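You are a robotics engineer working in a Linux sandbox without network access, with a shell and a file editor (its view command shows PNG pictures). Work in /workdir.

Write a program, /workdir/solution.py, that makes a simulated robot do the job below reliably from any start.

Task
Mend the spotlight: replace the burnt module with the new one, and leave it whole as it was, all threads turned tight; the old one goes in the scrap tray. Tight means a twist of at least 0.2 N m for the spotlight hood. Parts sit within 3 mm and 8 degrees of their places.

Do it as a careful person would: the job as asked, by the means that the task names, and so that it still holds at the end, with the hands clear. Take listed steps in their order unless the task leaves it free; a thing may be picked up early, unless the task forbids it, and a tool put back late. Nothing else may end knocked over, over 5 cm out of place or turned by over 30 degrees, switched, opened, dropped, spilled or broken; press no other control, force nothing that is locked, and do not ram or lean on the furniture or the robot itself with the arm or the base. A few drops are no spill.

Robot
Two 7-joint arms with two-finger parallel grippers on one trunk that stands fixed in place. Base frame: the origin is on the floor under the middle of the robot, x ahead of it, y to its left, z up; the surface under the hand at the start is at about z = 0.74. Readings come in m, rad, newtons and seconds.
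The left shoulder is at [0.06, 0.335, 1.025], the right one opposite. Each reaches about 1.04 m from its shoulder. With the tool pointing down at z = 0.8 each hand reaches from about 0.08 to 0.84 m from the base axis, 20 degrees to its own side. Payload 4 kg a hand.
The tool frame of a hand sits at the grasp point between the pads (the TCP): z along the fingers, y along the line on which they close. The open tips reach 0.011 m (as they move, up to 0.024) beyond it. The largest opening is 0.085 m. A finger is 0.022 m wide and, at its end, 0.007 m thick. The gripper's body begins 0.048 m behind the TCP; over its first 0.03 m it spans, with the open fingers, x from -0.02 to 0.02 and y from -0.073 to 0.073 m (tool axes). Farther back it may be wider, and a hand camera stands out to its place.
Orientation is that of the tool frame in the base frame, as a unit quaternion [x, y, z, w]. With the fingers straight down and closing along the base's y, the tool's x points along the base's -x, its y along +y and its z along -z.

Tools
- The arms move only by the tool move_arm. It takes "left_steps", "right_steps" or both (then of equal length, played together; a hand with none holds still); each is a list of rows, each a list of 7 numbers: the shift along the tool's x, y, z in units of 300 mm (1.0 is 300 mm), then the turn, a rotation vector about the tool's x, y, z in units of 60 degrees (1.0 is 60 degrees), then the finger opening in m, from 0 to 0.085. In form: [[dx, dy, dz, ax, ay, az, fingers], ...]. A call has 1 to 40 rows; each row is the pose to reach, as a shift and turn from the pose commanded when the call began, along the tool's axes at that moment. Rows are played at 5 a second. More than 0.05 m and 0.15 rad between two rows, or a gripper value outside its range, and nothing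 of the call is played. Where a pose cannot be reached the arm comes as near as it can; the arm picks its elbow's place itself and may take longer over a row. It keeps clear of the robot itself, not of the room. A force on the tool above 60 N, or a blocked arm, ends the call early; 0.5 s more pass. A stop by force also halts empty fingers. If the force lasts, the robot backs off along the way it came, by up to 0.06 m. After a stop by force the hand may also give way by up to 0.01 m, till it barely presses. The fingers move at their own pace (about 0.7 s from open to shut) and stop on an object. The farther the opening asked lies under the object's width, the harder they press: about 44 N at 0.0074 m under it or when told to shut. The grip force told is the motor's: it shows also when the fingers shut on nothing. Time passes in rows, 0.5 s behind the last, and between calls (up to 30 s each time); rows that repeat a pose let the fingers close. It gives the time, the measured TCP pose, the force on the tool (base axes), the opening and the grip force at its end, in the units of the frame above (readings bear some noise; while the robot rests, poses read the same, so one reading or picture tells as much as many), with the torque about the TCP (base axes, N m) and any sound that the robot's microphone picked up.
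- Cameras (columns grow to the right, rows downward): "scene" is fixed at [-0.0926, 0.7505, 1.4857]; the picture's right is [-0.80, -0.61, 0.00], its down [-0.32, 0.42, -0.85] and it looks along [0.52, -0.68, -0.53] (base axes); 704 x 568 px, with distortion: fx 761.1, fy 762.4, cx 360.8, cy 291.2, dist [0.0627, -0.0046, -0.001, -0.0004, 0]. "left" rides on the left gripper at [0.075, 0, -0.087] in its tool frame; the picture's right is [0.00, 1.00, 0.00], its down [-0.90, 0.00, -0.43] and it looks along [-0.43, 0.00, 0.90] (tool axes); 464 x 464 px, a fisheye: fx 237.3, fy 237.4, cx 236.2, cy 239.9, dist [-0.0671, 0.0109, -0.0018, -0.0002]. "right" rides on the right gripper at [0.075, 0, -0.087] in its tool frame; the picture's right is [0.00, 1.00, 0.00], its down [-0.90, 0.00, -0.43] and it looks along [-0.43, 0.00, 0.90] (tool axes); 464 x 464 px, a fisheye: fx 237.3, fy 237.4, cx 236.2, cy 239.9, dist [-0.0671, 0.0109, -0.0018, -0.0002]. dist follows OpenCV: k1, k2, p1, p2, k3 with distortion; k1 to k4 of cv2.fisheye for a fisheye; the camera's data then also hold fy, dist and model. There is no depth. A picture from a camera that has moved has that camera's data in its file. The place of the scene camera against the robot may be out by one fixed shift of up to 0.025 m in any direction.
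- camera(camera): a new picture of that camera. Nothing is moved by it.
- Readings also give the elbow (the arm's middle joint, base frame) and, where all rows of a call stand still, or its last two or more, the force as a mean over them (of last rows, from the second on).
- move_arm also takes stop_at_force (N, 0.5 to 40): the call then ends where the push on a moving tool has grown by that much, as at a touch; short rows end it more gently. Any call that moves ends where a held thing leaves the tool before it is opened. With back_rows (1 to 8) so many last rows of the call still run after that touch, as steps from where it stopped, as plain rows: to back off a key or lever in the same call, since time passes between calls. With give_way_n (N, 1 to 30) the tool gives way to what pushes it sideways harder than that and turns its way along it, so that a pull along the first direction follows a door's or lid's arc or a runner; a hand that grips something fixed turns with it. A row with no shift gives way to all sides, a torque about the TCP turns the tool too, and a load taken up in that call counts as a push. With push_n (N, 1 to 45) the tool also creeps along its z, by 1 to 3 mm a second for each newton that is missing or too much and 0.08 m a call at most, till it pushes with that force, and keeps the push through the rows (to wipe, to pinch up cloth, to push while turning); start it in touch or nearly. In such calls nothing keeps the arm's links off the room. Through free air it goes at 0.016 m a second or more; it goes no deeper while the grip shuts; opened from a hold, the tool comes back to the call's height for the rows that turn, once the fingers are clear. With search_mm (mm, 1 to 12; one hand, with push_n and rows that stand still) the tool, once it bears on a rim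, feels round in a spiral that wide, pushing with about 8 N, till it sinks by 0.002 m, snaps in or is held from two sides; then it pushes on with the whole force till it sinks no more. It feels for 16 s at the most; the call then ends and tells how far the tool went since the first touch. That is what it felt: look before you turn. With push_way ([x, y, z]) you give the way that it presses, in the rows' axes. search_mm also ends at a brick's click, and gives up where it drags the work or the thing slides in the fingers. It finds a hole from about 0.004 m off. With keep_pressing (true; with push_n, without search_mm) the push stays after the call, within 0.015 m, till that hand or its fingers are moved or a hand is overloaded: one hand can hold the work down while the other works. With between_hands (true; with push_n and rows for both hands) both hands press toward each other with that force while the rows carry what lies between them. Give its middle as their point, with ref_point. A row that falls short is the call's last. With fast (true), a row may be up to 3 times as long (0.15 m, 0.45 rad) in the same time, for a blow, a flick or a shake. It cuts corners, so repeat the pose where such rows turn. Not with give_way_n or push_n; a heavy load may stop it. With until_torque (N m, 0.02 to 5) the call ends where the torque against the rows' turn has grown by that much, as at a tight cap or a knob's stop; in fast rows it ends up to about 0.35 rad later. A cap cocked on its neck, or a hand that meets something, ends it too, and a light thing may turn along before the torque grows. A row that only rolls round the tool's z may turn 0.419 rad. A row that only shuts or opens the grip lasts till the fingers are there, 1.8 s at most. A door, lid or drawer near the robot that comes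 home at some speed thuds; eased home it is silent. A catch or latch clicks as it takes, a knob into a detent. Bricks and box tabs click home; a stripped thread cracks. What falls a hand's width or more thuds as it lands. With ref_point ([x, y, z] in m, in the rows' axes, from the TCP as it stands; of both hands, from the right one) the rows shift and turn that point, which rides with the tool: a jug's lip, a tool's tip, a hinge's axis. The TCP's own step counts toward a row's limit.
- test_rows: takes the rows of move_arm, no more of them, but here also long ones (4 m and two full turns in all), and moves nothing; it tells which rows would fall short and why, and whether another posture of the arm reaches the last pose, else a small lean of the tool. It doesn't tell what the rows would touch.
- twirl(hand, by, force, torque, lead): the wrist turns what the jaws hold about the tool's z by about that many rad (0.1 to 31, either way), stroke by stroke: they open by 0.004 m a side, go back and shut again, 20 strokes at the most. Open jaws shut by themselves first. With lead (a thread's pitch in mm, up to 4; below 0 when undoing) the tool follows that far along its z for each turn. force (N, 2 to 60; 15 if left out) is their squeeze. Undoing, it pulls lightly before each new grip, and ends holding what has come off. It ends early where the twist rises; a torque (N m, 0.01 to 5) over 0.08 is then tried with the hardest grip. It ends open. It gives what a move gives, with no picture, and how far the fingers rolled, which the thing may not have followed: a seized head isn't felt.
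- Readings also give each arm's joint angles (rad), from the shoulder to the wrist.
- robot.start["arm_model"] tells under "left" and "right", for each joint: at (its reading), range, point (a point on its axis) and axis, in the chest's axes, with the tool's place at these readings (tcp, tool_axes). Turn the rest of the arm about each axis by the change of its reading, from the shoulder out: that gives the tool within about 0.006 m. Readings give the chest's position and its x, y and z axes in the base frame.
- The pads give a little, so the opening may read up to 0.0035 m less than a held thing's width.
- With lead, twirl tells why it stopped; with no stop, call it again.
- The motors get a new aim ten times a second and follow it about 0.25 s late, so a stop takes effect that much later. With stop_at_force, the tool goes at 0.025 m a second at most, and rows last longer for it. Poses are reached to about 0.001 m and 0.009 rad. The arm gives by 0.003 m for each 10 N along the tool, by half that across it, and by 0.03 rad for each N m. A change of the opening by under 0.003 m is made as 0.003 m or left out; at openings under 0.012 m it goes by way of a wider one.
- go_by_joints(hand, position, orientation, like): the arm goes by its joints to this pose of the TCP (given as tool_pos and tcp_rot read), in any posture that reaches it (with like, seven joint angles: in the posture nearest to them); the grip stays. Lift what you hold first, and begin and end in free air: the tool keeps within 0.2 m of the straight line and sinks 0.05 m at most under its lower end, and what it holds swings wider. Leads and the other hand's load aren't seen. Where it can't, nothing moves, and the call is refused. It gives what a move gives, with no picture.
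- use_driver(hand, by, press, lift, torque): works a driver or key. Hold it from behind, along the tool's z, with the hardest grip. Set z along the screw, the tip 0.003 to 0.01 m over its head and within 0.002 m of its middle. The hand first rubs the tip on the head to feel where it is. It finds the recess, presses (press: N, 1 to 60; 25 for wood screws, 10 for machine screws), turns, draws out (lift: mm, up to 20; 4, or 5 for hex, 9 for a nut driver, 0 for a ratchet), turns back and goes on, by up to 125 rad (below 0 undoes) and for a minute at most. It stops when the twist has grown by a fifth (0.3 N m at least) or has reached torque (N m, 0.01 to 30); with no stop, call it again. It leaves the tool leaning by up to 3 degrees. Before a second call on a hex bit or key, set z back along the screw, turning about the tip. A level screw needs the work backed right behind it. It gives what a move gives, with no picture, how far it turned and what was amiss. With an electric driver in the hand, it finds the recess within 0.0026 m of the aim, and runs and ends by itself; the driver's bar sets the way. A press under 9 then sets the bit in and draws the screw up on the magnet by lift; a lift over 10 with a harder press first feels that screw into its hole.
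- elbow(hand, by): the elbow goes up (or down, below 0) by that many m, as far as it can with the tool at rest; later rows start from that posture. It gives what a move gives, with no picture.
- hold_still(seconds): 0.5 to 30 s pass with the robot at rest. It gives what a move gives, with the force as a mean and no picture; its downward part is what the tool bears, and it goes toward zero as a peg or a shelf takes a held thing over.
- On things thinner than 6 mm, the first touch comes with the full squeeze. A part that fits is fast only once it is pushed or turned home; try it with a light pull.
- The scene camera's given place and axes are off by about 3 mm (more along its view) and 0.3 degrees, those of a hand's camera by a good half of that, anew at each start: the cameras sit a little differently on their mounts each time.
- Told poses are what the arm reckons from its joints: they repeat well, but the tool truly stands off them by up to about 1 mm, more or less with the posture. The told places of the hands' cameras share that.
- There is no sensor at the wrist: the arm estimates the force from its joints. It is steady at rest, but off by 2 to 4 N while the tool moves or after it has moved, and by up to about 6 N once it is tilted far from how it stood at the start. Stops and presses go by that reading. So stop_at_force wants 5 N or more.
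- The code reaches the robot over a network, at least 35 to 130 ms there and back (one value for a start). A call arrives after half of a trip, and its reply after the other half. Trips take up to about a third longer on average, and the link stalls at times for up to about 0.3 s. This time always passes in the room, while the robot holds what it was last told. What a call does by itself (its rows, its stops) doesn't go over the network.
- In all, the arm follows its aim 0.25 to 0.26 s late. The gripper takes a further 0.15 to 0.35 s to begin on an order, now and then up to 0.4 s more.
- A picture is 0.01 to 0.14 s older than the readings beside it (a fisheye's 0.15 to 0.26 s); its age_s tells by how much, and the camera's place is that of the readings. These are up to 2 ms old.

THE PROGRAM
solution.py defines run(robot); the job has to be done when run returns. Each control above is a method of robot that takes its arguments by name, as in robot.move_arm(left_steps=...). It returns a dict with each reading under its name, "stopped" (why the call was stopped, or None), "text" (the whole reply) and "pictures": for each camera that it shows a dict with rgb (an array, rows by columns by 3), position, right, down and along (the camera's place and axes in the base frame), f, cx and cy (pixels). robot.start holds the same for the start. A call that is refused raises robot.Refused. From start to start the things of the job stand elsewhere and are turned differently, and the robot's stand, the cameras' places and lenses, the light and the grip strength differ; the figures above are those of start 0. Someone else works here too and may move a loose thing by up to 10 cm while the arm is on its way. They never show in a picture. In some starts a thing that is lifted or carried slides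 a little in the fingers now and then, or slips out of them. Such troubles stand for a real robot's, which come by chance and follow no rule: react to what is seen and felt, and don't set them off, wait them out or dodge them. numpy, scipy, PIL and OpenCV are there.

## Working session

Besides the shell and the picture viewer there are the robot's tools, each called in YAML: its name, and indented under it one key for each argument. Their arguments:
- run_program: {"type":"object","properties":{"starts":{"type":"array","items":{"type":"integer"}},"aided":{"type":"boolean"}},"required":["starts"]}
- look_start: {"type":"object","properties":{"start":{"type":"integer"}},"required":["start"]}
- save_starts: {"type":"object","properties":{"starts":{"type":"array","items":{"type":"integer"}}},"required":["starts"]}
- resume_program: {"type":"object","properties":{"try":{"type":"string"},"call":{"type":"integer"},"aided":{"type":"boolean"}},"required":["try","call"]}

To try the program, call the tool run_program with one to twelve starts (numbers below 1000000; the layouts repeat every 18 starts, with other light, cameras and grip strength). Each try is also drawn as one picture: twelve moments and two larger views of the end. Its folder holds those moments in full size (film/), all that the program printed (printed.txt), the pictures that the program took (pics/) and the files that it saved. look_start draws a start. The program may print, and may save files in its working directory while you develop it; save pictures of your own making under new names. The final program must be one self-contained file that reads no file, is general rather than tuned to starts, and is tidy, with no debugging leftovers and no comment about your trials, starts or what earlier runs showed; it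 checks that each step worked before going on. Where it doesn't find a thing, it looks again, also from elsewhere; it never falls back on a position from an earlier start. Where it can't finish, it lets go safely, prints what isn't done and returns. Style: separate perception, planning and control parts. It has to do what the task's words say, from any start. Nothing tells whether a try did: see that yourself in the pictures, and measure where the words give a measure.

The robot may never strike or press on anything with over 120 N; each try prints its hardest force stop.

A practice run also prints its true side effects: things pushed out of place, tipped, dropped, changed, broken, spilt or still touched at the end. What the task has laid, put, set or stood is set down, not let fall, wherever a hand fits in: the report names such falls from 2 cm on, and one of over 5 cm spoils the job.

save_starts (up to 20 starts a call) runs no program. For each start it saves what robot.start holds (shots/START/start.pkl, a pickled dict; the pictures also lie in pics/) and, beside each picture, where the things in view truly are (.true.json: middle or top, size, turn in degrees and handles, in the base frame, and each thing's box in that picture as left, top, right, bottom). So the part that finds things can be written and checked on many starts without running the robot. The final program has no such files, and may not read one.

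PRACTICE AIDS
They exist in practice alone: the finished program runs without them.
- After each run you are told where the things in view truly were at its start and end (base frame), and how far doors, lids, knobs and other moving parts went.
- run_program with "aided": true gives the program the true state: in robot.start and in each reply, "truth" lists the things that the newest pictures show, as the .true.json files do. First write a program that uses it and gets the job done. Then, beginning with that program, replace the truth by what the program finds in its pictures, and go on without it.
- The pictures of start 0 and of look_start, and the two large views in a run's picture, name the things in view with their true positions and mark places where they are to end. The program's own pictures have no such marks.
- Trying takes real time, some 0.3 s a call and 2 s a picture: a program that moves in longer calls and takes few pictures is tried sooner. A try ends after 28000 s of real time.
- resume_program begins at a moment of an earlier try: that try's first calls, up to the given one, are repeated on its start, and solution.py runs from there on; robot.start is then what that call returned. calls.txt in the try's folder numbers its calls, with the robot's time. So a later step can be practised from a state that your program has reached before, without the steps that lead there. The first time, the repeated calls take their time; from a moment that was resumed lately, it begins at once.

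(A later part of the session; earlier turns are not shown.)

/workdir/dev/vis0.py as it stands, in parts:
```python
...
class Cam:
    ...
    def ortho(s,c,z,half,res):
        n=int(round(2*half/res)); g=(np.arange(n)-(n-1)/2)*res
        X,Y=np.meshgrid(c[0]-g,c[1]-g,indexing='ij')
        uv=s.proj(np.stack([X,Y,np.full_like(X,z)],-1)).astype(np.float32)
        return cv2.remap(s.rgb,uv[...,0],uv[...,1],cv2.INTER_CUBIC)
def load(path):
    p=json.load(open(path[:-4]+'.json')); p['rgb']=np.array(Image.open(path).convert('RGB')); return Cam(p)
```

```bash
cd /workdir && cat runs/011_start11/printed.txt | cut -c1-400 | head -60; cat runs/011_start11/calls.txt | head -40; python3 -c "
import pickle
for r in ['011_start11']:
    L=pickle.load(open(f'runs/{r}/log.pkl','rb'))
    for e in L[:12]: print(e['tag'],e['cam'],e['read']['time'],e['read']['left_joint angles'],e['read']['left_elbow'],e['read']['left_tool_pos'],e['read']['right_joint angles'])
for i in range(18):
    s=pickle.load(open(f'shots/{i}/start.pkl','rb'))
    print(i,s['left_joint angles'],s['left_tool_pos'],s['right_joint angles'],s['right_tool_pos'],s['chest position'])
"
```

```text
worker left d [ 21. -50.]
  OFF left 8.4 [0.712 0.1   0.9  ] [-19.6   7.3  11.7] [ 0.002  -0.026  -0.0011] [0.684, 1.29, 1.707, 0.733, -1.48, 1.841, -3.063]
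  OFF left 9.2 [0.712 0.1   0.9  ] [-20.1   6.1  12.1] [ 0.0236 -0.0204 -1.5698] [0.688, 1.29, 1.707, 0.737, -1.478, 1.841, -3.063]
  OFF left 10.1 [0.712 0.1   0.9  ] [-20.7   5.4  12. ] [ 0.044   0.0032 -3.1404] [0.689, 1.29, 1.707, 0.738, -1.478, 1.841, -3.063]
  OFF left 11.1 [0.712 0.1   0.9  ] [-20.8   5.5  11.2] [ 0.0506 -0.     -3.138 ] [0.696, 1.285, 1.686, 0.754, -1.457, 1.826, -2.805]
  OFF left 12.4 [0.712 0.1   0.847] [-19.9   5.4  11.5] [ 0.0506 -0.     -3.136 ] [0.728, 1.363, 1.681, 0.843, -1.492, 1.759, -2.761]
STOP stopped in row 1 (left hand): the held thing left the tool; the commanded pose is now the measured one
  OFF left 17.2 [0.712 0.1   0.847] [-19.9   5.8  10.9] [ 0.0401 -0.0028 -3.1367] [0.721, 1.354, 1.656, 0.831, -1.471, 1.754, -1.527]
turn twist -0.16 -0.06
  OFF left 19.2 [0.712 0.1   0.847] [-19.4   5.8  10.6] [ 0.0424 -0.0049 -3.1367] [0.719, 1.354, 1.655, 0.831, -1.471, 1.752, -1.527]
  OFF left 20.3 [0.712 0.1   0.9  ] [-21.5   6.6  10.8] [ 0.0424 -0.0049 -3.1367] [0.691, 1.283, 1.682, 0.749, -1.456, 1.829, -1.567]
  OFF left 22.0 [0.665 0.117 0.93 ] [ 64.6379 -25.1539   8.6   ] [ 0.0535 -0.0067 -3.1365] [0.379, 1.244, 1.581, 0.037, -1.56, 1.864, -1.993]
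  OFF right 25.5 [0.8791 0.0505 0.92  ] [-236.8133 -172.1076   27.    ] [-0.2885  0.008  -1.0926] [-0.255, 1.443, -2.051, 1.307, 1.595, 1.731, 3.061]
  OFF right 26.8 [0.8791 0.0505 0.8273] [-251.1133 -192.8076   31.0594] [-0.2879  0.0047 -1.0918] [-0.346, 1.602, -1.99, 1.497, 1.682, 1.653, 3.018]
  OFF right 28.6 [0.859  0.0853 0.77  ] [-217.7381 -208.3789   22.    ] [-0.2887  0.0074 -1.0909] [-0.316, 1.698, -1.916, 1.475, 1.777, 1.564, 3.035]
  OFF right 30.8 [0.859  0.0853 0.77  ] [-217.8381 -208.4789   22.2   ] [-0.2879  0.0047 -1.0918] [-0.316, 1.698, -1.916, 1.475, 1.777, 1.564, 3.035]
hold 0.0 [-0.2 -0.1 -0.7] [-0.316, 1.698, -1.916, 1.475, 1.777, 1.564, 3.035]
  OFF left 32.9 [0.769 0.086 0.9  ] [-142.2   35.9    4.4] [ 0.0523 -0.0123 -3.1358] [0.885, 1.243, 1.665, 1.164, -1.318, 1.751, -2.133]
  OFF left 34.3 [0.769 0.086 0.847] [-140.6   36.2    4.6] [ 0.0475 -0.0072 -3.1403] [0.895, 1.319, 1.63, 1.222, -1.368, 1.684, -2.101]
  OFF left 36.5 [0.769 0.086 0.847] [-140.7   36.2    4.4] [ 0.0475 -0.0072 -3.1403] [0.895, 1.319, 1.63, 1.223, -1.368, 1.684, -2.101]
  OFF left 37.5 [0.769 0.086 0.847] [-140.7   36.2    4.4] [ 0.0475 -0.0068 -3.1364] [0.895, 1.319, 1.63, 1.223, -1.368, 1.682, -2.119]
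break -0.05;   OFF left 38.4 [0.769 0.086 0.847] [-140.7   36.2    4.4] [ 0.0475 -0.0065 -3.1362] [0.895, 1.319, 1.63, 1.223, -1.367, 1.682, -2.135]
break 0.02;   OFF left 39.4 [0.769 0.086 0.847] [-139.7   35.6    4.6] [ 0.0476 -0.0061 -3.1366] [0.895, 1.319, 1.63, 1.218, -1.367, 1.684, -2.152]
break 0.01;   OFF left 40.3 [0.769 0.086 0.847] [-139.7   35.7    4.5] [ 0.0476 -0.0057 -3.1364] [0.895, 1.319, 1.63, 1.218, -1.367, 1.682, -2.168]
break 0.0;   OFF left 41.3 [0.769 0.086 0.847] [-139.9   35.8    4.7] [ 0.0507 -0.0063 -3.1349] [0.897, 1.328, 1.648, 1.222, -1.382, 1.693, -2.178]
break -0.03;   OFF left 42.2 [0.769 0.086 0.847] [-139.9   35.8    4.5] [ 0.0507 -0.006  -3.1373] [0.897, 1.328, 1.648, 1.222, -1.382, 1.693, -2.192]
break -0.01;   OFF left 43.4 [0.769 0.086 0.847] [-139.9   35.8    4.6] [ 0.0507 -0.006  -3.1373] [0.897, 1.328, 1.648, 1.222, -1.382, 1.693, -2.192]
  OFF left 45.3 [0.769  0.086  0.8477] [-139.9      35.5       4.8333] [-0.0338 -0.0191  2.017 ] [0.894, 1.372, 1.728, 1.22, -1.449, 1.754, -3.063]
undo -0.08 -0.08 [ 2.   0.3 -3.9] [-0.3  0.  -0.8] [0.769 0.086 0.827] -60.0
  OFF left 47.1 [0.769  0.086  0.8477] [-140.1      35.7       3.8333] [-0.0338 -0.0191  2.017 ] [0.894, 1.374, 1.726, 1.222, -1.447, 1.751, -3.063]
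  OFF left 49.3 [0.769  0.086  0.8477] [-140.1      35.3       4.7333] [-0.0375 -0.0194  2.0174] [0.574, 0.871, 0.454, 1.206, -0.377, 1.108, -1.429]
  OFF left 51.3 [0.769  0.086  0.8477] [-140.4      35.6       4.6333] [-0.0374 -0.0194  2.0146] [0.576, 0.871, 0.456, 1.21, -0.377, 1.108, -1.426]
  OFF left 55.6 [0.769  0.086  0.8483] [-140.3      34.9       4.1667] [-0.0372 -0.0188  2.015 ] [0.897, 1.37, 1.723, 1.225, -1.445, 1.747, -3.061]
undo -0.08 -0.01 [ 1.   0.6 -2. ] [-0.1  0.1 -0.6] [0.769 0.086 0.827] -60.0
  OFF left 57.6 [0.769  0.086  0.8483] [-140.       35.7       3.7667] [-0.0387 -0.017   2.015 ] [0.895, 1.368, 1.719, 1.225, -1.443, 1.745, -3.06]
  OFF left 60.0 [0.769  0.086  0.8483] [-140.2      36.3       4.5667] [-0.0361 -0.0225  2.0202] [0.565, 0.867, 0.435, 1.208, -0.356, 1.107, -1.445]
  OFF left 62.1 [0.769  0.086  0.8483] [-140.3      36.3       4.3667] [-0.0361 -0.0225  2.0202] [0.567, 0.867, 0.436, 1.208, -0.358, 1.107, -1.445]
  OFF left 66.5 [0.769 0.086 0.849] [-140.4   35.7    3.7] [-0.032  -0.0176  2.017 ] [0.894, 1.368, 1.721, 1.22, -1.442, 1.751, -3.063]
undo -0.09 -0.2 [-0.6 -0.3 -1.4] [-0.2  0.  -0.7] [0.769 0.086 0.827] -60.0
  OFF left 68.4 [0.769 0.086 0.849] [-140.3   35.5    4. ] [-0.032  -0.0176  2.017 ] [0.894, 1.367, 1.719, 1.218, -1.44, 1.749, -3.065]
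  OFF left 70.8 [0.769 0.086 0.849] [-140.4   35.6    4.8] [-0.0436 -0.0223  2.0201] [0.572, 0.864, 0.447, 1.213, -0.37, 1.103, -1.435]
  OFF left 73.0 [0.769 0.086 0.849] [-140.7   35.5    4.1] [-0.0383 -0.0217  2.0202] [0.572, 0.867, 0.449, 1.21, -0.37, 1.108, -1.436]
  OFF left 77.3 [0.769  0.086  0.8497] [-140.4      35.6       3.4333] [-0.0304 -0.0194  2.017 ] [0.894, 1.37, 1.726, 1.218, -1.445, 1.754, -3.065]
undo -0.02 -0.13 [ 0.1  1.  -1.6] [-0.5  0.  -0.2] [0.769 0.086 0.827] -60.0
  OFF left 79.2 [0.769  0.086  0.8497] [-140.4      35.6       4.4333] [-0.0402 -0.0152  2.017 ] [0.895, 1.367, 1.723, 1.227, -1.445, 1.749, -3.06]
  OFF left 81.5 [0.769  0.086  0.8497] [-139.8      35.4       5.0333] [-0.0374 -0.0194  2.0102] [0.569, 0.867, 0.443, 1.203, -0.365, 1.112, -1.431]
  OFF left 83.7 [0.769  0.086  0.8497] [-140.1      36.        3.9333] [-0.0366 -0.0171  2.0146] [0.569, 0.869, 0.445, 1.204, -0.368, 1.114, -1.431]
  OFF left 88.0 [0.769  0.086  0.8503] [-140.5      35.7       4.3667] [-0.0307 -0.0227  2.0148] [0.895, 1.37, 1.73, 1.216, -1.442, 1.756, -3.061]
undo -0.13 -0.08 [ 0.5  0.5 -2. ] [-0.6  0.2  0. ] [0.769 0.086 0.827] -60.0
  OFF left 89.9 [0.769  0.086  0.8503] [-140.6      35.8       4.2667] [-0.0405 -0.0185  2.0127] [0.897, 1.367, 1.726, 1.227, -1.443, 1.749, -3.056]
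  OFF left 93.0 [0.769  0.086  0.8503] [-141.1      35.9       3.4667] [-0.0375 -0.0194  2.0218] [0.574, 0.866, 0.45, 1.211, -0.37, 1.108, -1.436]
  OFF left 95.8 [0.769  0.086  0.8503] [-141.1      35.8       3.7667] [-0.0383 -0.0217  2.0217] [0.574, 0.866, 0.45, 1.211, -0.37, 1.108, -1.436]
  OFF left 100.2 [0.769 0.086 0.851] [-140.3   35.1    4. ] [-0.0323 -0.0209  2.017 ] [0.894, 1.372, 1.733, 1.216, -1.447, 1.759, -3.065]
undo -0.14 -0.16 [-0.6 -0.5 -1.3] [-0.6  0.4 -0.2] [0.769 0.086 0.827] -60.0
  OFF left 102.1 [0.769 0.086 0.851] [-140.2   35.2    4.2] [-0.0304 -0.0194  2.017 ] [0.894, 1.37, 1.731, 1.215, -1.447, 1.759, -3.065]
  OFF left 104.5 [0.769 0.086 0.851] [-140.3   35.8    4.7] [-0.0397 -0.0186  2.0145] [0.574, 0.866, 0.456, 1.206, -0.377, 1.115, -1.424]
  OFF left 106.5 [0.769 0.086 0.851] [-140.4   35.8    4.7] [-0.0397 -0.0186  2.0145] [0.574, 0.866, 0.457, 1.206, -0.379, 1.115, -1.424]
  OFF left 110.8 [0.769  0.086  0.8517] [-140.6      35.6       4.1333] [-0.0289 -0.0212  2.017 ] [0.894, 1.372, 1.738, 1.215, -1.449, 1.765, -3.067]
undo -0.09 -0.05 [-0.2  0.  -1.8] [-0.4  0.   0. ] [0.769 0.086 0.827] -60.0
  OFF left 112.8 [0.769  0.086  0.8517] [-140.5      35.5       4.3333] [-0.0405 -0.0185  2.0169] [0.895, 1.368, 1.735, 1.223, -1.45, 1.758, -3.061]
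1 2.0 s move_arm
2 3.5 s move_arm
3 3.6 s camera
4 3.6 s camera
5 5.5 s move_arm
6 8.4 s move_arm
7 8.5 s camera
8 9.2 s move_arm
9 9.3 s camera
10 10.1 s move_arm
11 10.1 s camera
12 11.1 s move_arm
13 12.4 s move_arm
14 13.9 s move_arm
15 17.2 s move_arm
16 19.2 s move_arm
17 20.3 s move_arm
18 20.3 s camera
19 22.0 s move_arm
20 25.5 s move_arm
21 26.8 s move_arm
22 26.9 s camera
23 28.6 s move_arm
24 28.7 s camera
25 30.8 s move_arm
26 32.9 s move_arm
27 33.0 s camera
28 34.3 s move_arm
29 34.4 s camera
30 36.5 s move_arm
31 37.5 s move_arm
32 38.4 s move_arm
33 39.4 s move_arm
34 40.3 s move_arm
35 41.3 s move_arm
36 42.2 s move_arm
37 43.4 s move_arm
38 45.3 s move_arm
39 47.1 s move_arm
40 49.3 s move_arm
survey left 3.5 [1.279, 0.567, 1.407, 1.672, -0.625, 1.141, -2.918] [0.137, 0.112, 1.376] [0.5202, 0.1696, 1.02] [0.234, 0.293, -0.213, 1.639, 0.202, 0.988, 2.621]
survey right 3.5 [1.279, 0.567, 1.407, 1.672, -0.625, 1.141, -2.918] [0.137, 0.112, 1.376] [0.5202, 0.1696, 1.02] [0.234, 0.293, -0.213, 1.639, 0.202, 0.988, 2.621]
calib left 8.4 [0.684, 1.29, 1.707, 0.733, -1.48, 1.841, -3.063] [0.3829, 0.0831, 1.1351] [0.6924, 0.1073, 0.9117] [-0.077, 0.063, -0.079, 2.023, 0.005, 1.054, 2.808]
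calib left 9.2 [0.688, 1.29, 1.707, 0.737, -1.478, 1.841, -3.063] [0.382, 0.0821, 1.1349] [0.6919, 0.1061, 0.9121] [-0.077, 0.063, -0.079, 2.023, 0.005, 1.054, 2.808]
calib left 10.1 [0.689, 1.29, 1.707, 0.738, -1.478, 1.841, -3.063] [0.3811, 0.081, 1.1349] [0.6913, 0.1054, 0.912] [-0.077, 0.063, -0.079, 2.023, 0.005, 1.054, 2.808]
turned left 20.3 [0.691, 1.283, 1.682, 0.749, -1.456, 1.829, -1.567] [0.38, 0.0812, 1.1379] [0.6905, 0.1066, 0.9108] [-0.077, 0.063, -0.079, 2.023, 0.005, 1.054, 2.808]
prehold right 26.8 [0.374, 1.246, 1.581, 0.03, -1.562, 1.862, -1.997] [0.4371, 0.195, 1.1529] [0.7304, 0.0923, 0.9384] [-0.346, 1.602, -1.99, 1.497, 1.682, 1.653, 3.018]
athold right 28.6 [0.374, 1.246, 1.581, 0.03, -1.562, 1.862, -1.997] [0.4371, 0.195, 1.1529] [0.7304, 0.0923, 0.9384] [-0.316, 1.698, -1.916, 1.475, 1.777, 1.564, 3.035]
held left 32.9 [0.885, 1.243, 1.665, 1.164, -1.318, 1.751, -2.133] [0.323, 0.028, 1.154] [0.6268, 0.1219, 0.9044] [-0.316, 1.698, -1.915, 1.475, 1.777, 1.564, 3.035]
athood left 34.3 [0.895, 1.319, 1.63, 1.222, -1.368, 1.684, -2.101] [0.325, 0.018, 1.1232] [0.6284, 0.1222, 0.8516] [-0.316, 1.698, -1.915, 1.475, 1.777, 1.564, 3.035]
hood0 left 142.0 [0.639, 0.885, 0.595, 1.21, -0.49, 1.15, -1.861] [0.3269, 0.1399, 1.2879] [0.6282, 0.122, 0.8581] [-0.318, 1.695, -1.909, 1.475, 1.772, 1.559, 3.035]
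hood5 left 143.4 [0.639, 0.88, 0.597, 1.204, -0.487, 1.159, -1.862] [0.3261, 0.1411, 1.29] [0.6284, 0.1218, 0.8632] [-0.318, 1.695, -1.909, 1.475, 1.772, 1.559, 3.035]
0 [-0.01, 0.347, -0.675, 1.47, 0.218, 1.401, 2.47] [0.4378, 0.1402, 1.0609] [-0.593, 0.539, -1.3, 1.381, 0.518, 1.597, 2.492] [0.4765, -0.2611, 1.0914] [0.0, -0.0, 1.0249]
1 [-0.211, 0.48, -0.73, 1.487, 0.325, 1.3, 2.59] [0.4996, 0.2133, 1.008] [-0.065, 0.531, -0.709, 1.302, 0.339, 1.428, 2.52] [0.5181, -0.1635, 1.0376] [0.0001, 0.0002, 1.0249]
2 [0.145, 0.29, -0.412, 1.489, 0.117, 1.386, 2.58] [0.4353, 0.1485, 1.0626] [-0.639, 0.569, -1.297, 1.527, 0.55, 1.461, 2.464] [0.4723, -0.2693, 1.0419] [-0.0001, 0.0001, 1.0248]
3 [0.422, 0.417, -0.29, 1.126, 0.117, 1.614, 2.459] [0.4556, 0.0629, 1.1154] [2.026, -0.623, 1.333, 1.585, 0.611, 1.696, 2.484] [0.419, -0.347, 1.1041] [0.0, 0.0001, 1.0248]
4 [-0.194, 0.56, -0.853, 1.41, 0.422, 1.36, 2.47] [0.5116, 0.1833, 1.0108] [-0.761, 0.3, -1.358, 1.555, 0.295, 1.522, 2.541] [0.3948, -0.2361, 1.106] [-0.0, -0.0, 1.0247]
5 [-0.302, 0.548, -0.941, 1.456, 0.445, 1.363, 2.482] [0.5022, 0.2076, 1.0149] [-0.159, 0.522, -0.78, 1.377, 0.365, 1.389, 2.524] [0.5107, -0.1853, 1.0279] [-0.0001, 0.0001, 1.0247]
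6 [-0.019, 0.515, -0.621, 1.319, 0.297, 1.4, 2.555] [0.5176, 0.1629, 1.0311] [-0.632, 0.607, -1.401, 1.44, 0.597, 1.581, 2.416] [0.4748, -0.2642, 1.0717] [0.0, -0.0, 1.0248]
7 [-0.36, 0.515, -0.949, 1.482, 0.422, 1.361, 2.525] [0.4943, 0.2259, 1.0212] [-0.297, 0.532, -0.955, 1.389, 0.431, 1.436, 2.496] [0.5033, -0.2061, 1.0415] [-0.0, 0.0, 1.0246]
8 [-0.461, 0.339, -0.84, 1.435, 0.253, 1.478, 2.77] [0.4676, 0.277, 1.086] [0.096, 0.323, -0.557, 1.312, 0.169, 1.557, 2.506] [0.4392, -0.1332, 1.1113] [0.0001, 0.0, 1.0248]
9 [0.216, 0.403, -0.487, 1.415, 0.187, 1.367, 2.435] [0.4499, 0.0946, 1.0418] [-0.677, 0.581, -1.307, 1.595, 0.567, 1.405, 2.456] [0.467, -0.2775, 1.022] [-0.0, -0.0001, 1.0248]
10 [-0.253, 0.489, -0.852, 1.372, 0.365, 1.44, 2.555] [0.5017, 0.2084, 1.0504] [-0.145, 0.325, -0.78, 1.518, 0.23, 1.393, 2.491] [0.4299, -0.1632, 1.0613] [0.0001, 0.0, 1.0247]
11 [0.621, 0.45, 1.127, 1.45, -0.407, 1.492, -2.642] [0.4966, 0.372, 1.0646] [0.393, 0.38, -0.262, 1.272, 0.096, 1.501, 2.499] [0.4525, -0.0827, 1.0852] [0.0, -0.0001, 1.0249]
12 [0.215, 0.316, -0.393, 1.335, 0.119, 1.517, 2.545] [0.4419, 0.1269, 1.0991] [-0.883, 0.553, -1.525, 1.511, 0.553, 1.597, 2.524] [0.4412, -0.3168, 1.0883] [-0.0001, -0.0, 1.0248]
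13 [-0.037, 0.314, -0.639, 1.534, 0.19, 1.358, 2.522] [0.4323, 0.1573, 1.0509] [-0.445, 0.457, -0.958, 1.511, 0.377, 1.367, 2.602] [0.4818, -0.2512, 1.0344] [-0.0001, -0.0001, 1.0249]
14 [-0.044, 0.367, -0.749, 1.445, 0.25, 1.426, 2.435] [0.4392, 0.1361, 1.0659] [-0.173, 0.298, -0.815, 1.382, 0.216, 1.552, 2.517] [0.4277, -0.1689, 1.1142] [0.0002, 0.0001, 1.0247]
15 [-0.511, 0.33, -1.171, 1.531, 0.307, 1.482, 2.475] [0.4124, 0.2034, 1.0895] [-0.386, 0.501, -1.012, 1.389, 0.421, 1.478, 2.532] [0.4934, -0.2278, 1.061] [-0.0, 0.0001, 1.0248]
16 [-0.024, 0.578, -0.716, 1.299, 0.372, 1.398, 2.468] [0.5245, 0.1444, 1.0185] [-0.756, 0.545, -1.415, 1.471, 0.538, 1.576, 2.51] [0.4574, -0.2928, 1.0833] [-0.0, -0.0002, 1.0248]
17 [-0.312, 0.401, -1.07, 1.503, 0.353, 1.445, 2.374] [0.429, 0.1662, 1.0678] [-0.614, 0.344, -1.299, 1.499, 0.332, 1.548, 2.466] [0.4066, -0.215, 1.1084] [0.0001, 0.0001, 1.0248]
```

View /workdir/runs/011_start1/film.png

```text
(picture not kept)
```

```bash
cd /workdir && cat > dev/showlog.py <<'E'
import sys,pickle,numpy as np
from PIL import Image,ImageDraw
# showlog.py out cols scale crop(x0,y0,x1,y1) run:tag ...
out,cols,sc=sys.argv[1],int(sys.argv[2]),float(sys.argv[3]); crop=eval(sys.argv[4]); ims=[]; C={}
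for a in sys.argv[5:]:
    r,tags=a.split(':')
    if r not in C: C={r:pickle.load(open(f'runs/{r}/log.pkl','rb'))}
    for t in tags.split(','):
        es=[(int(t),C[r][int(t)])] if t.isdigit() else [(i,e) for i,e in enumerate(C[r]) if e['tag']==t]
        for i,e in es:
            im=Image.fromarray(e['pic']['rgb']).crop(crop); im=im.resize((int(im.width*sc),int(im.height*sc)),Image.BICUBIC)
            ImageDraw.Draw(im).text((2,2),f"{r[4:]} {i} {e['tag']}",fill=(255,255,0)); ims.append(im)
w,h=ims[0].size; M=Image.new('RGB',(w*cols,h*((len(ims)+cols-1)//cols)))
for k,i in enumerate(ims): M.paste(i,((k%cols)*w,(k//cols)*h))
M.save(out)
E
python3 -c "
import pickle
L=pickle.load(open('runs/011_start1/log.pkl','rb'))
print([(i,e['tag']) for i,e in enumerate(L)])
print({k:v for k,v in L[3]['pic'].items() if k!='rgb'}); print(L[3]['truth'])
"
python3 dev/showlog.py /tmp/a.png 5 1.25 "(116,150,356,390)" 011_start1:calib,hoodup,stack_look,stack_up,burnt_look,burnt_up,burnt2_look,module_look,module_up,module_over,module_near,module_done,stack2_look,stack2_over,stack2_near,hood2_look,hood2_over,athold
```

```text
[(0, 'survey'), (1, 'survey'), (2, 'calib'), (3, 'calib'), (4, 'calib'), (5, 'turned'), (6, 'prehold'), (7, 'athold'), (8, 'held'), (9, 'athood'), (10, 'hood0'), (11, 'hood5'), (12, 'hoodup'), (13, 'hood_low'), (14, 'hood_put'), (15, 'stack_look'), (16, 'stack_at'), (17, 'stack_shut'), (18, 'stack_up'), (19, 'stack_low'), (20, 'stack_put'), (21, 'burnt_look'), (22, 'burnt_at'), (23, 'burnt_shut'), (24, 'burnt_up'), (25, 'relay_low'), (26, 'relay_put'), (27, 'burnt2_look'), (28, 'burnt2_at'), (29, 'burnt2_shut'), (30, 'burnt2_up'), (31, 'tray'), (32, 'tray_low'), (33, 'tray_put'), (34, 'module_first'), (35, 'module_look'), (36, 'module_at'), (37, 'module_shut'), (38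, 'module_up'), (39, 'module_over'), (40, 'module_near'), (41, 'module_down'), (42, 'module_done'), (43, 'stack2_look'), (44, 'stack2_at'), (45, 'stack2_shut'), (46, 'stack2_up'), (47, 'stack2_over'), (48, 'stack2_near'), (49, 'stack2_down'), (50, 'stack_done'), (51, 'prehold'), (52, 'athold'), (53, 'hood2_look'), (54, 'hood2_at'), (55, 'hood2_shut'), (56, 'hood2_up'), (57, 'hood2_over'), (58, 'hood2_down'), (59, 'hood_done'), (60, 'turned')]
{'position': array([0.5425, 0.0941, 0.9869]), 'right': array([9.646e-01, 2.635e-01, 4.000e-04]), 'down': array([ 0.2376, -0.8705,  0.431 ]), 'along': array([ 0.1139, -0.4157, -0.9024]), 'f': 237.3, 'cx': 236.2, 'cy': 239.9, 'fy': 237.4, 'dist': array([-0.0671,  0.0109, -0.0018, -0.0002]), 'model': 'fisheye', 'age_s': 0.222}
{'spotlight body': {'name': 'spotlight body', 'centre': [0.584, 0.048, 0.777], 'size': [0.1, 0.125, 0.075], 'yaw': -39.0, 'tilt': 0, 'foot_top_z': [0.74, 0.815]}, 'module': {'name': 'module', 'centre': [0.541, -0.113, 0.747], 'size': [0.042, 0.042, 0.014], 'yaw': -22.0, 'tilt': 0, 'foot_top_z': [0.74, 0.754]}, 'spotlight lens': {'name': 'spotlight lens', 'centre': [0.563, 0.022, 0.844], 'size': [0.047, 0.047, 0.012], 'yaw': -39.0, 'tilt': 0, 'foot_top_z': [0.837, 0.85]}, 'spotlight hood': {'name': 'spotlight hood', 'centre': [0.563, 0.022, 0.827], 'size': [0.058, 0.058, 0.055], 'yaw': -39.0, 'tilt': 0, 'foot_top_z': [0.8, 0.855]}, 'scrap tray': {'name': 'scrap tray', 'centre': [0.582, 0.285, 0.756], 'size': [0.13, 0.11, 0.032], 'yaw': -52.0, 'tilt': 0, 'foot_top_z': [0.74, 0.772]}, 'leaflet': {'name': 'leaflet', 'centre': [0.865, 0.103, 0.873], 'size': [0.42, 0.193, 0.265], 'yaw': -94.0, 'tilt': 0, 'foot_top_z': [0.74, 1.005]}}
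```

View /tmp/a.png

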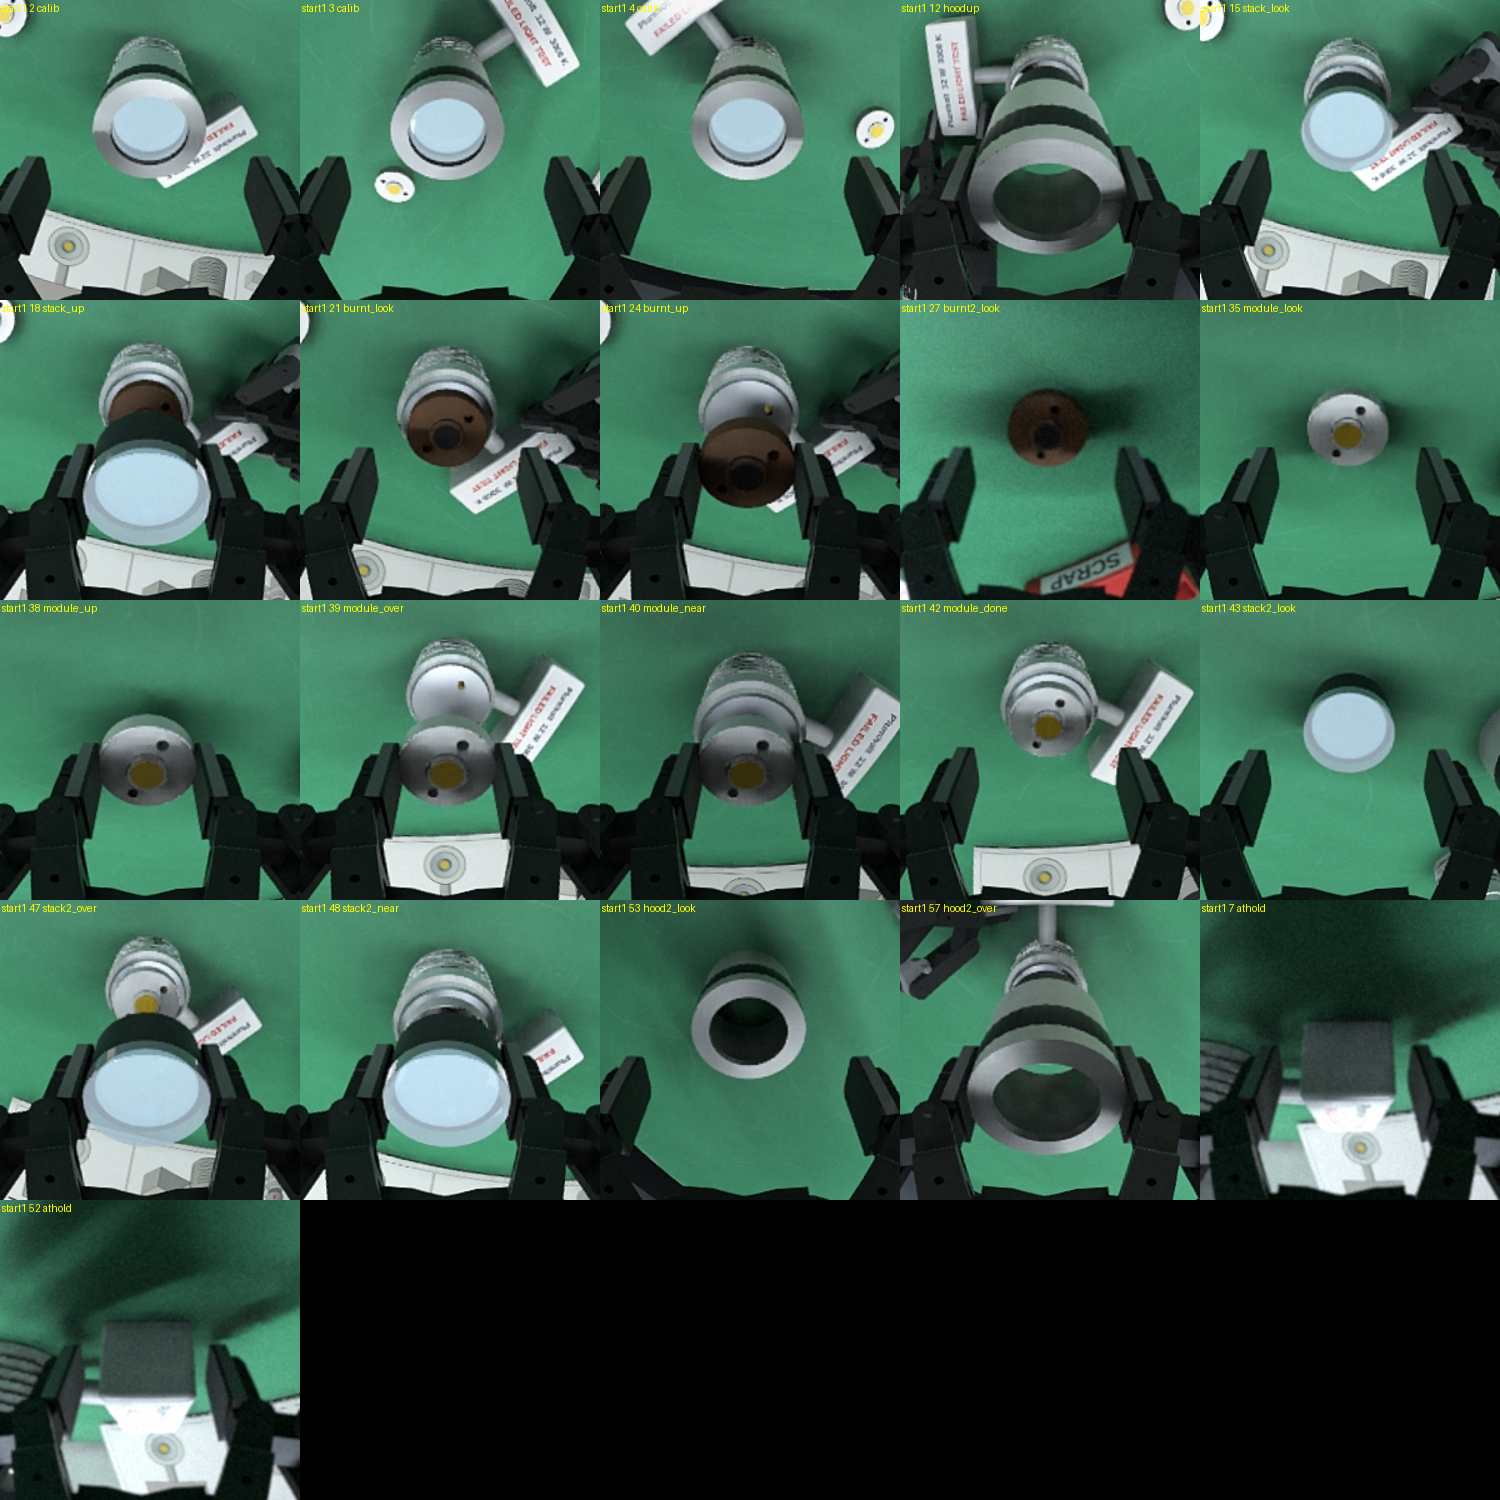

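```bash
cd /workdir && cat > /tmp/s.py <<'E'
import sys,pickle,numpy as np
sys.path.insert(0,'dev'); from vis0 import *
ims=[]
for r in ['011_start1','011_start11']:
    L=pickle.load(open(f'runs/{r}/log.pkl','rb'))
    row=[]
    for e in L[:2]:
        c=Cam(e['pic']); row+= [e['pic']['rgb'], cv2.resize(c.ortho([0.6,0],0.74,0.55,0.002),(464,464))]
    ims.append(np.hstack(row))
Image.fromarray(np.vstack(ims)).save('/tmp/a.png')
import json,glob
for i in range(18):
    T={}
    for f in glob.glob(f'shots/{i}/pics/*.true.json'):
        j=json.load(open(f)); j=j if isinstance(j,list) else j.get('things',j)
        for t in j: T[t['name']]=t
    print(i,{k[-6:]:(v['centre'][:2],v['yaw']) for k,v in T.items() if k in('spotlight hood','module','scrap tray','leaflet')},T['spotlight body']['yaw'])
E
python3 /tmp/s.py
```

```text
0 {'module': ([0.564, -0.197], 76.0), 't hood': ([0.538, -0.062], -18.0), 'p tray': ([0.547, 0.182], -100.0)} -18.0
1 {'module': ([0.541, -0.113], -22.0), 't hood': ([0.563, 0.022], -39.0), 'p tray': ([0.582, 0.285], -52.0), 'eaflet': ([0.865, 0.103], -94.0)} -39.0Traceback (most recent call last):
  File "/tmp/s.py", line 17, in <module>
    print(i,{k[-6:]:(v['centre'][:2],v['yaw']) for k,v in T.items() if k in('spotlight hood','module','scrap tray','leaflet')},T['spotlight body']['yaw'])
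                     ~^^^^^^^^^^
KeyError: 'centre'
```

View /tmp/a.png

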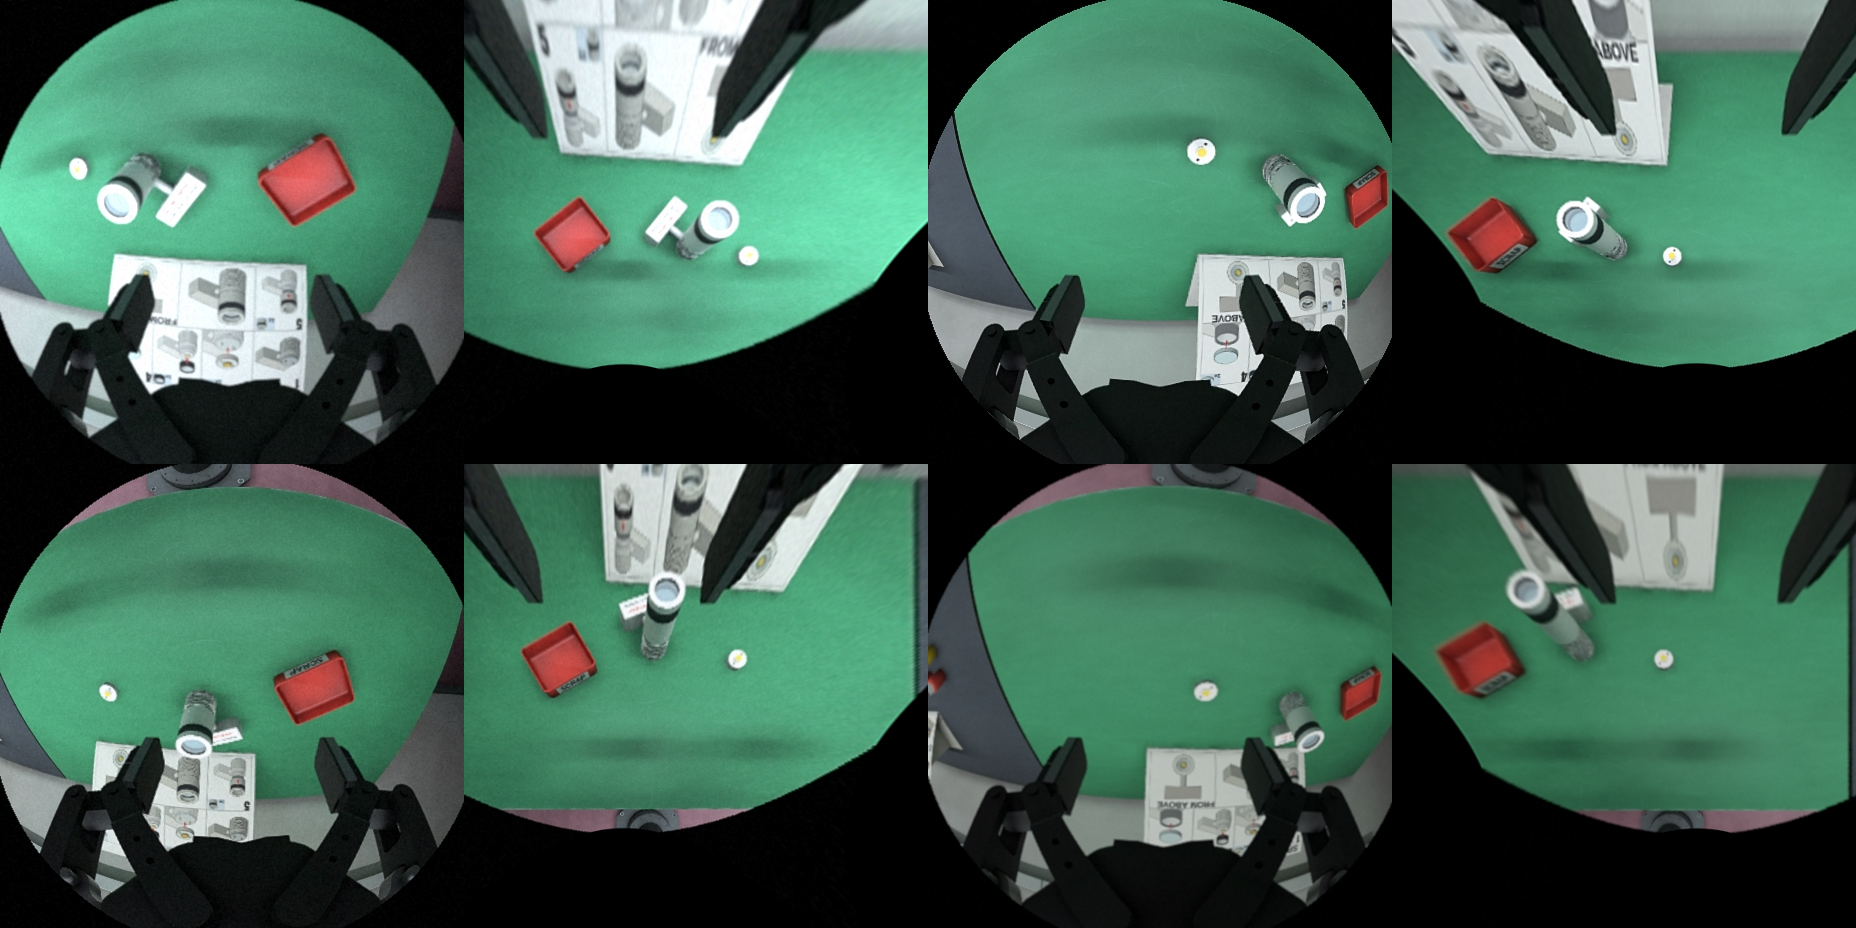

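```bash
cd /workdir && cat > /tmp/s.py <<'E'
import json,glob,numpy as np
out=[]
for i in range(18):
    T={}
    for f in glob.glob(f'shots/{i}/pics/*.true.json'):
        j=json.load(open(f)); j=j if isinstance(j,list) else j.get('things',j)
        for t in j:
            if 'centre' in t: T[t['name']]=t
    out.append(T); c=np.array(T['spotlight hood']['centre'][:2])
    def rel(n):
        if n not in T: return None
        v=np.array(T[n]['centre'][:2])-c; return T[n]['centre'][:2],round(float(np.hypot(*v)),3),int(np.degrees(np.arctan2(v[1],v[0]))),T[n]['yaw']
    print(i,c,'d',T['spotlight body']['yaw']+90,'M',rel('module'),'T',rel('scrap tray'),'L',rel('leaflet'))
json.dump(out,open('dev/layouts.json','w'))
E
python3 /tmp/s.py
```

```text
0 [ 0.538 -0.062] d 72.0 M ([0.564, -0.197], 0.137, -79, 76.0) T ([0.547, 0.182], 0.244, 87, -100.0) L None
1 [0.563 0.022] d 51.0 M ([0.541, -0.113], 0.137, -99, -22.0) T ([0.582, 0.285], 0.264, 85, -52.0) L ([0.865, 0.103], 0.313, 15, -94.0)
2 [ 0.652 -0.041] d 44.0 M ([0.624, -0.186], 0.148, -100, -141.0) T None L None
3 [ 0.6   -0.225] d 51.0 M ([0.65, -0.066], 0.167, 72, -91.0) T ([0.601, 0.232], 0.457, 89, -110.0) L None
4 [ 0.678 -0.12 ] d 12.0 M ([0.45, -0.104], 0.229, 175, -32.0) T ([0.692, 0.117], 0.237, 86, 105.0) L None
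5 [ 0.508 -0.046] d 14.0 M ([0.695, -0.174], 0.227, -34, -179.0) T ([0.614, 0.273], 0.336, 71, -125.0) L ([0.872, 0.003], 0.367, 7, -89.0)
6 [ 0.644 -0.104] d -19.0 M ([0.555, -0.059], 0.1, 153, 98.0) T ([0.622, 0.197], 0.302, 94, -56.0) L None
7 [0.517 0.015] d -36.0 M ([0.562, -0.161], 0.182, -75, 108.0) T ([0.553, 0.267], 0.255, 81, -54.0) L ([0.831, -0.05], 0.321, -11, -87.0)
8 [0.565 0.012] d -71.0 M ([0.742, 0.043], 0.18, 9, 110.0) T ([0.664, 0.264], 0.271, 68, -64.0) L None
9 [ 0.649 -0.102] d -11.0 M ([0.569, -0.371], 0.281, -106, -38.0) T ([0.587, 0.169], 0.278, 102, -85.0) L None
10 [0.649 0.034] d -3.0 M ([0.737, -0.116], 0.174, -59, -115.0) T ([0.757, 0.233], 0.226, 61, -60.0) L None
11 [0.712 0.1  ] d 21.0 M ([0.682, -0.094], 0.196, -98, -40.0) T ([0.67, 0.312], 0.216, 101, -60.0) L None
12 [ 0.639 -0.124] d -28.0 M ([0.477, -0.265], 0.215, -138, -60.0) T None L None
13 [ 0.479 -0.002] d -12.0 M ([0.614, -0.251], 0.283, -61, 7.0) T ([0.5, 0.163], 0.166, 82, -98.0) L ([0.803, -0.087], 0.335, -14, -80.0)
14 [ 0.513 -0.044] d -67.0 M ([0.721, -0.149], 0.233, -26, 31.0) T ([0.639, 0.159], 0.239, 58, -91.0) L None
15 [ 0.622 -0.034] d 42.0 M ([0.57, -0.181], 0.156, -109, 85.0) T ([0.616, 0.32], 0.354, 90, -84.0) L None
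16 [ 0.536 -0.064] d 26.0 M ([0.661, -0.198], 0.183, -46, 82.0) T ([0.727, 0.171], 0.303, 50, -98.0) L None
17 [ 0.602 -0.026] d -13.0 M ([0.495, -0.183], 0.19, -124, -26.0) T ([0.681, 0.23], 0.268, 72, -126.0) L None
```

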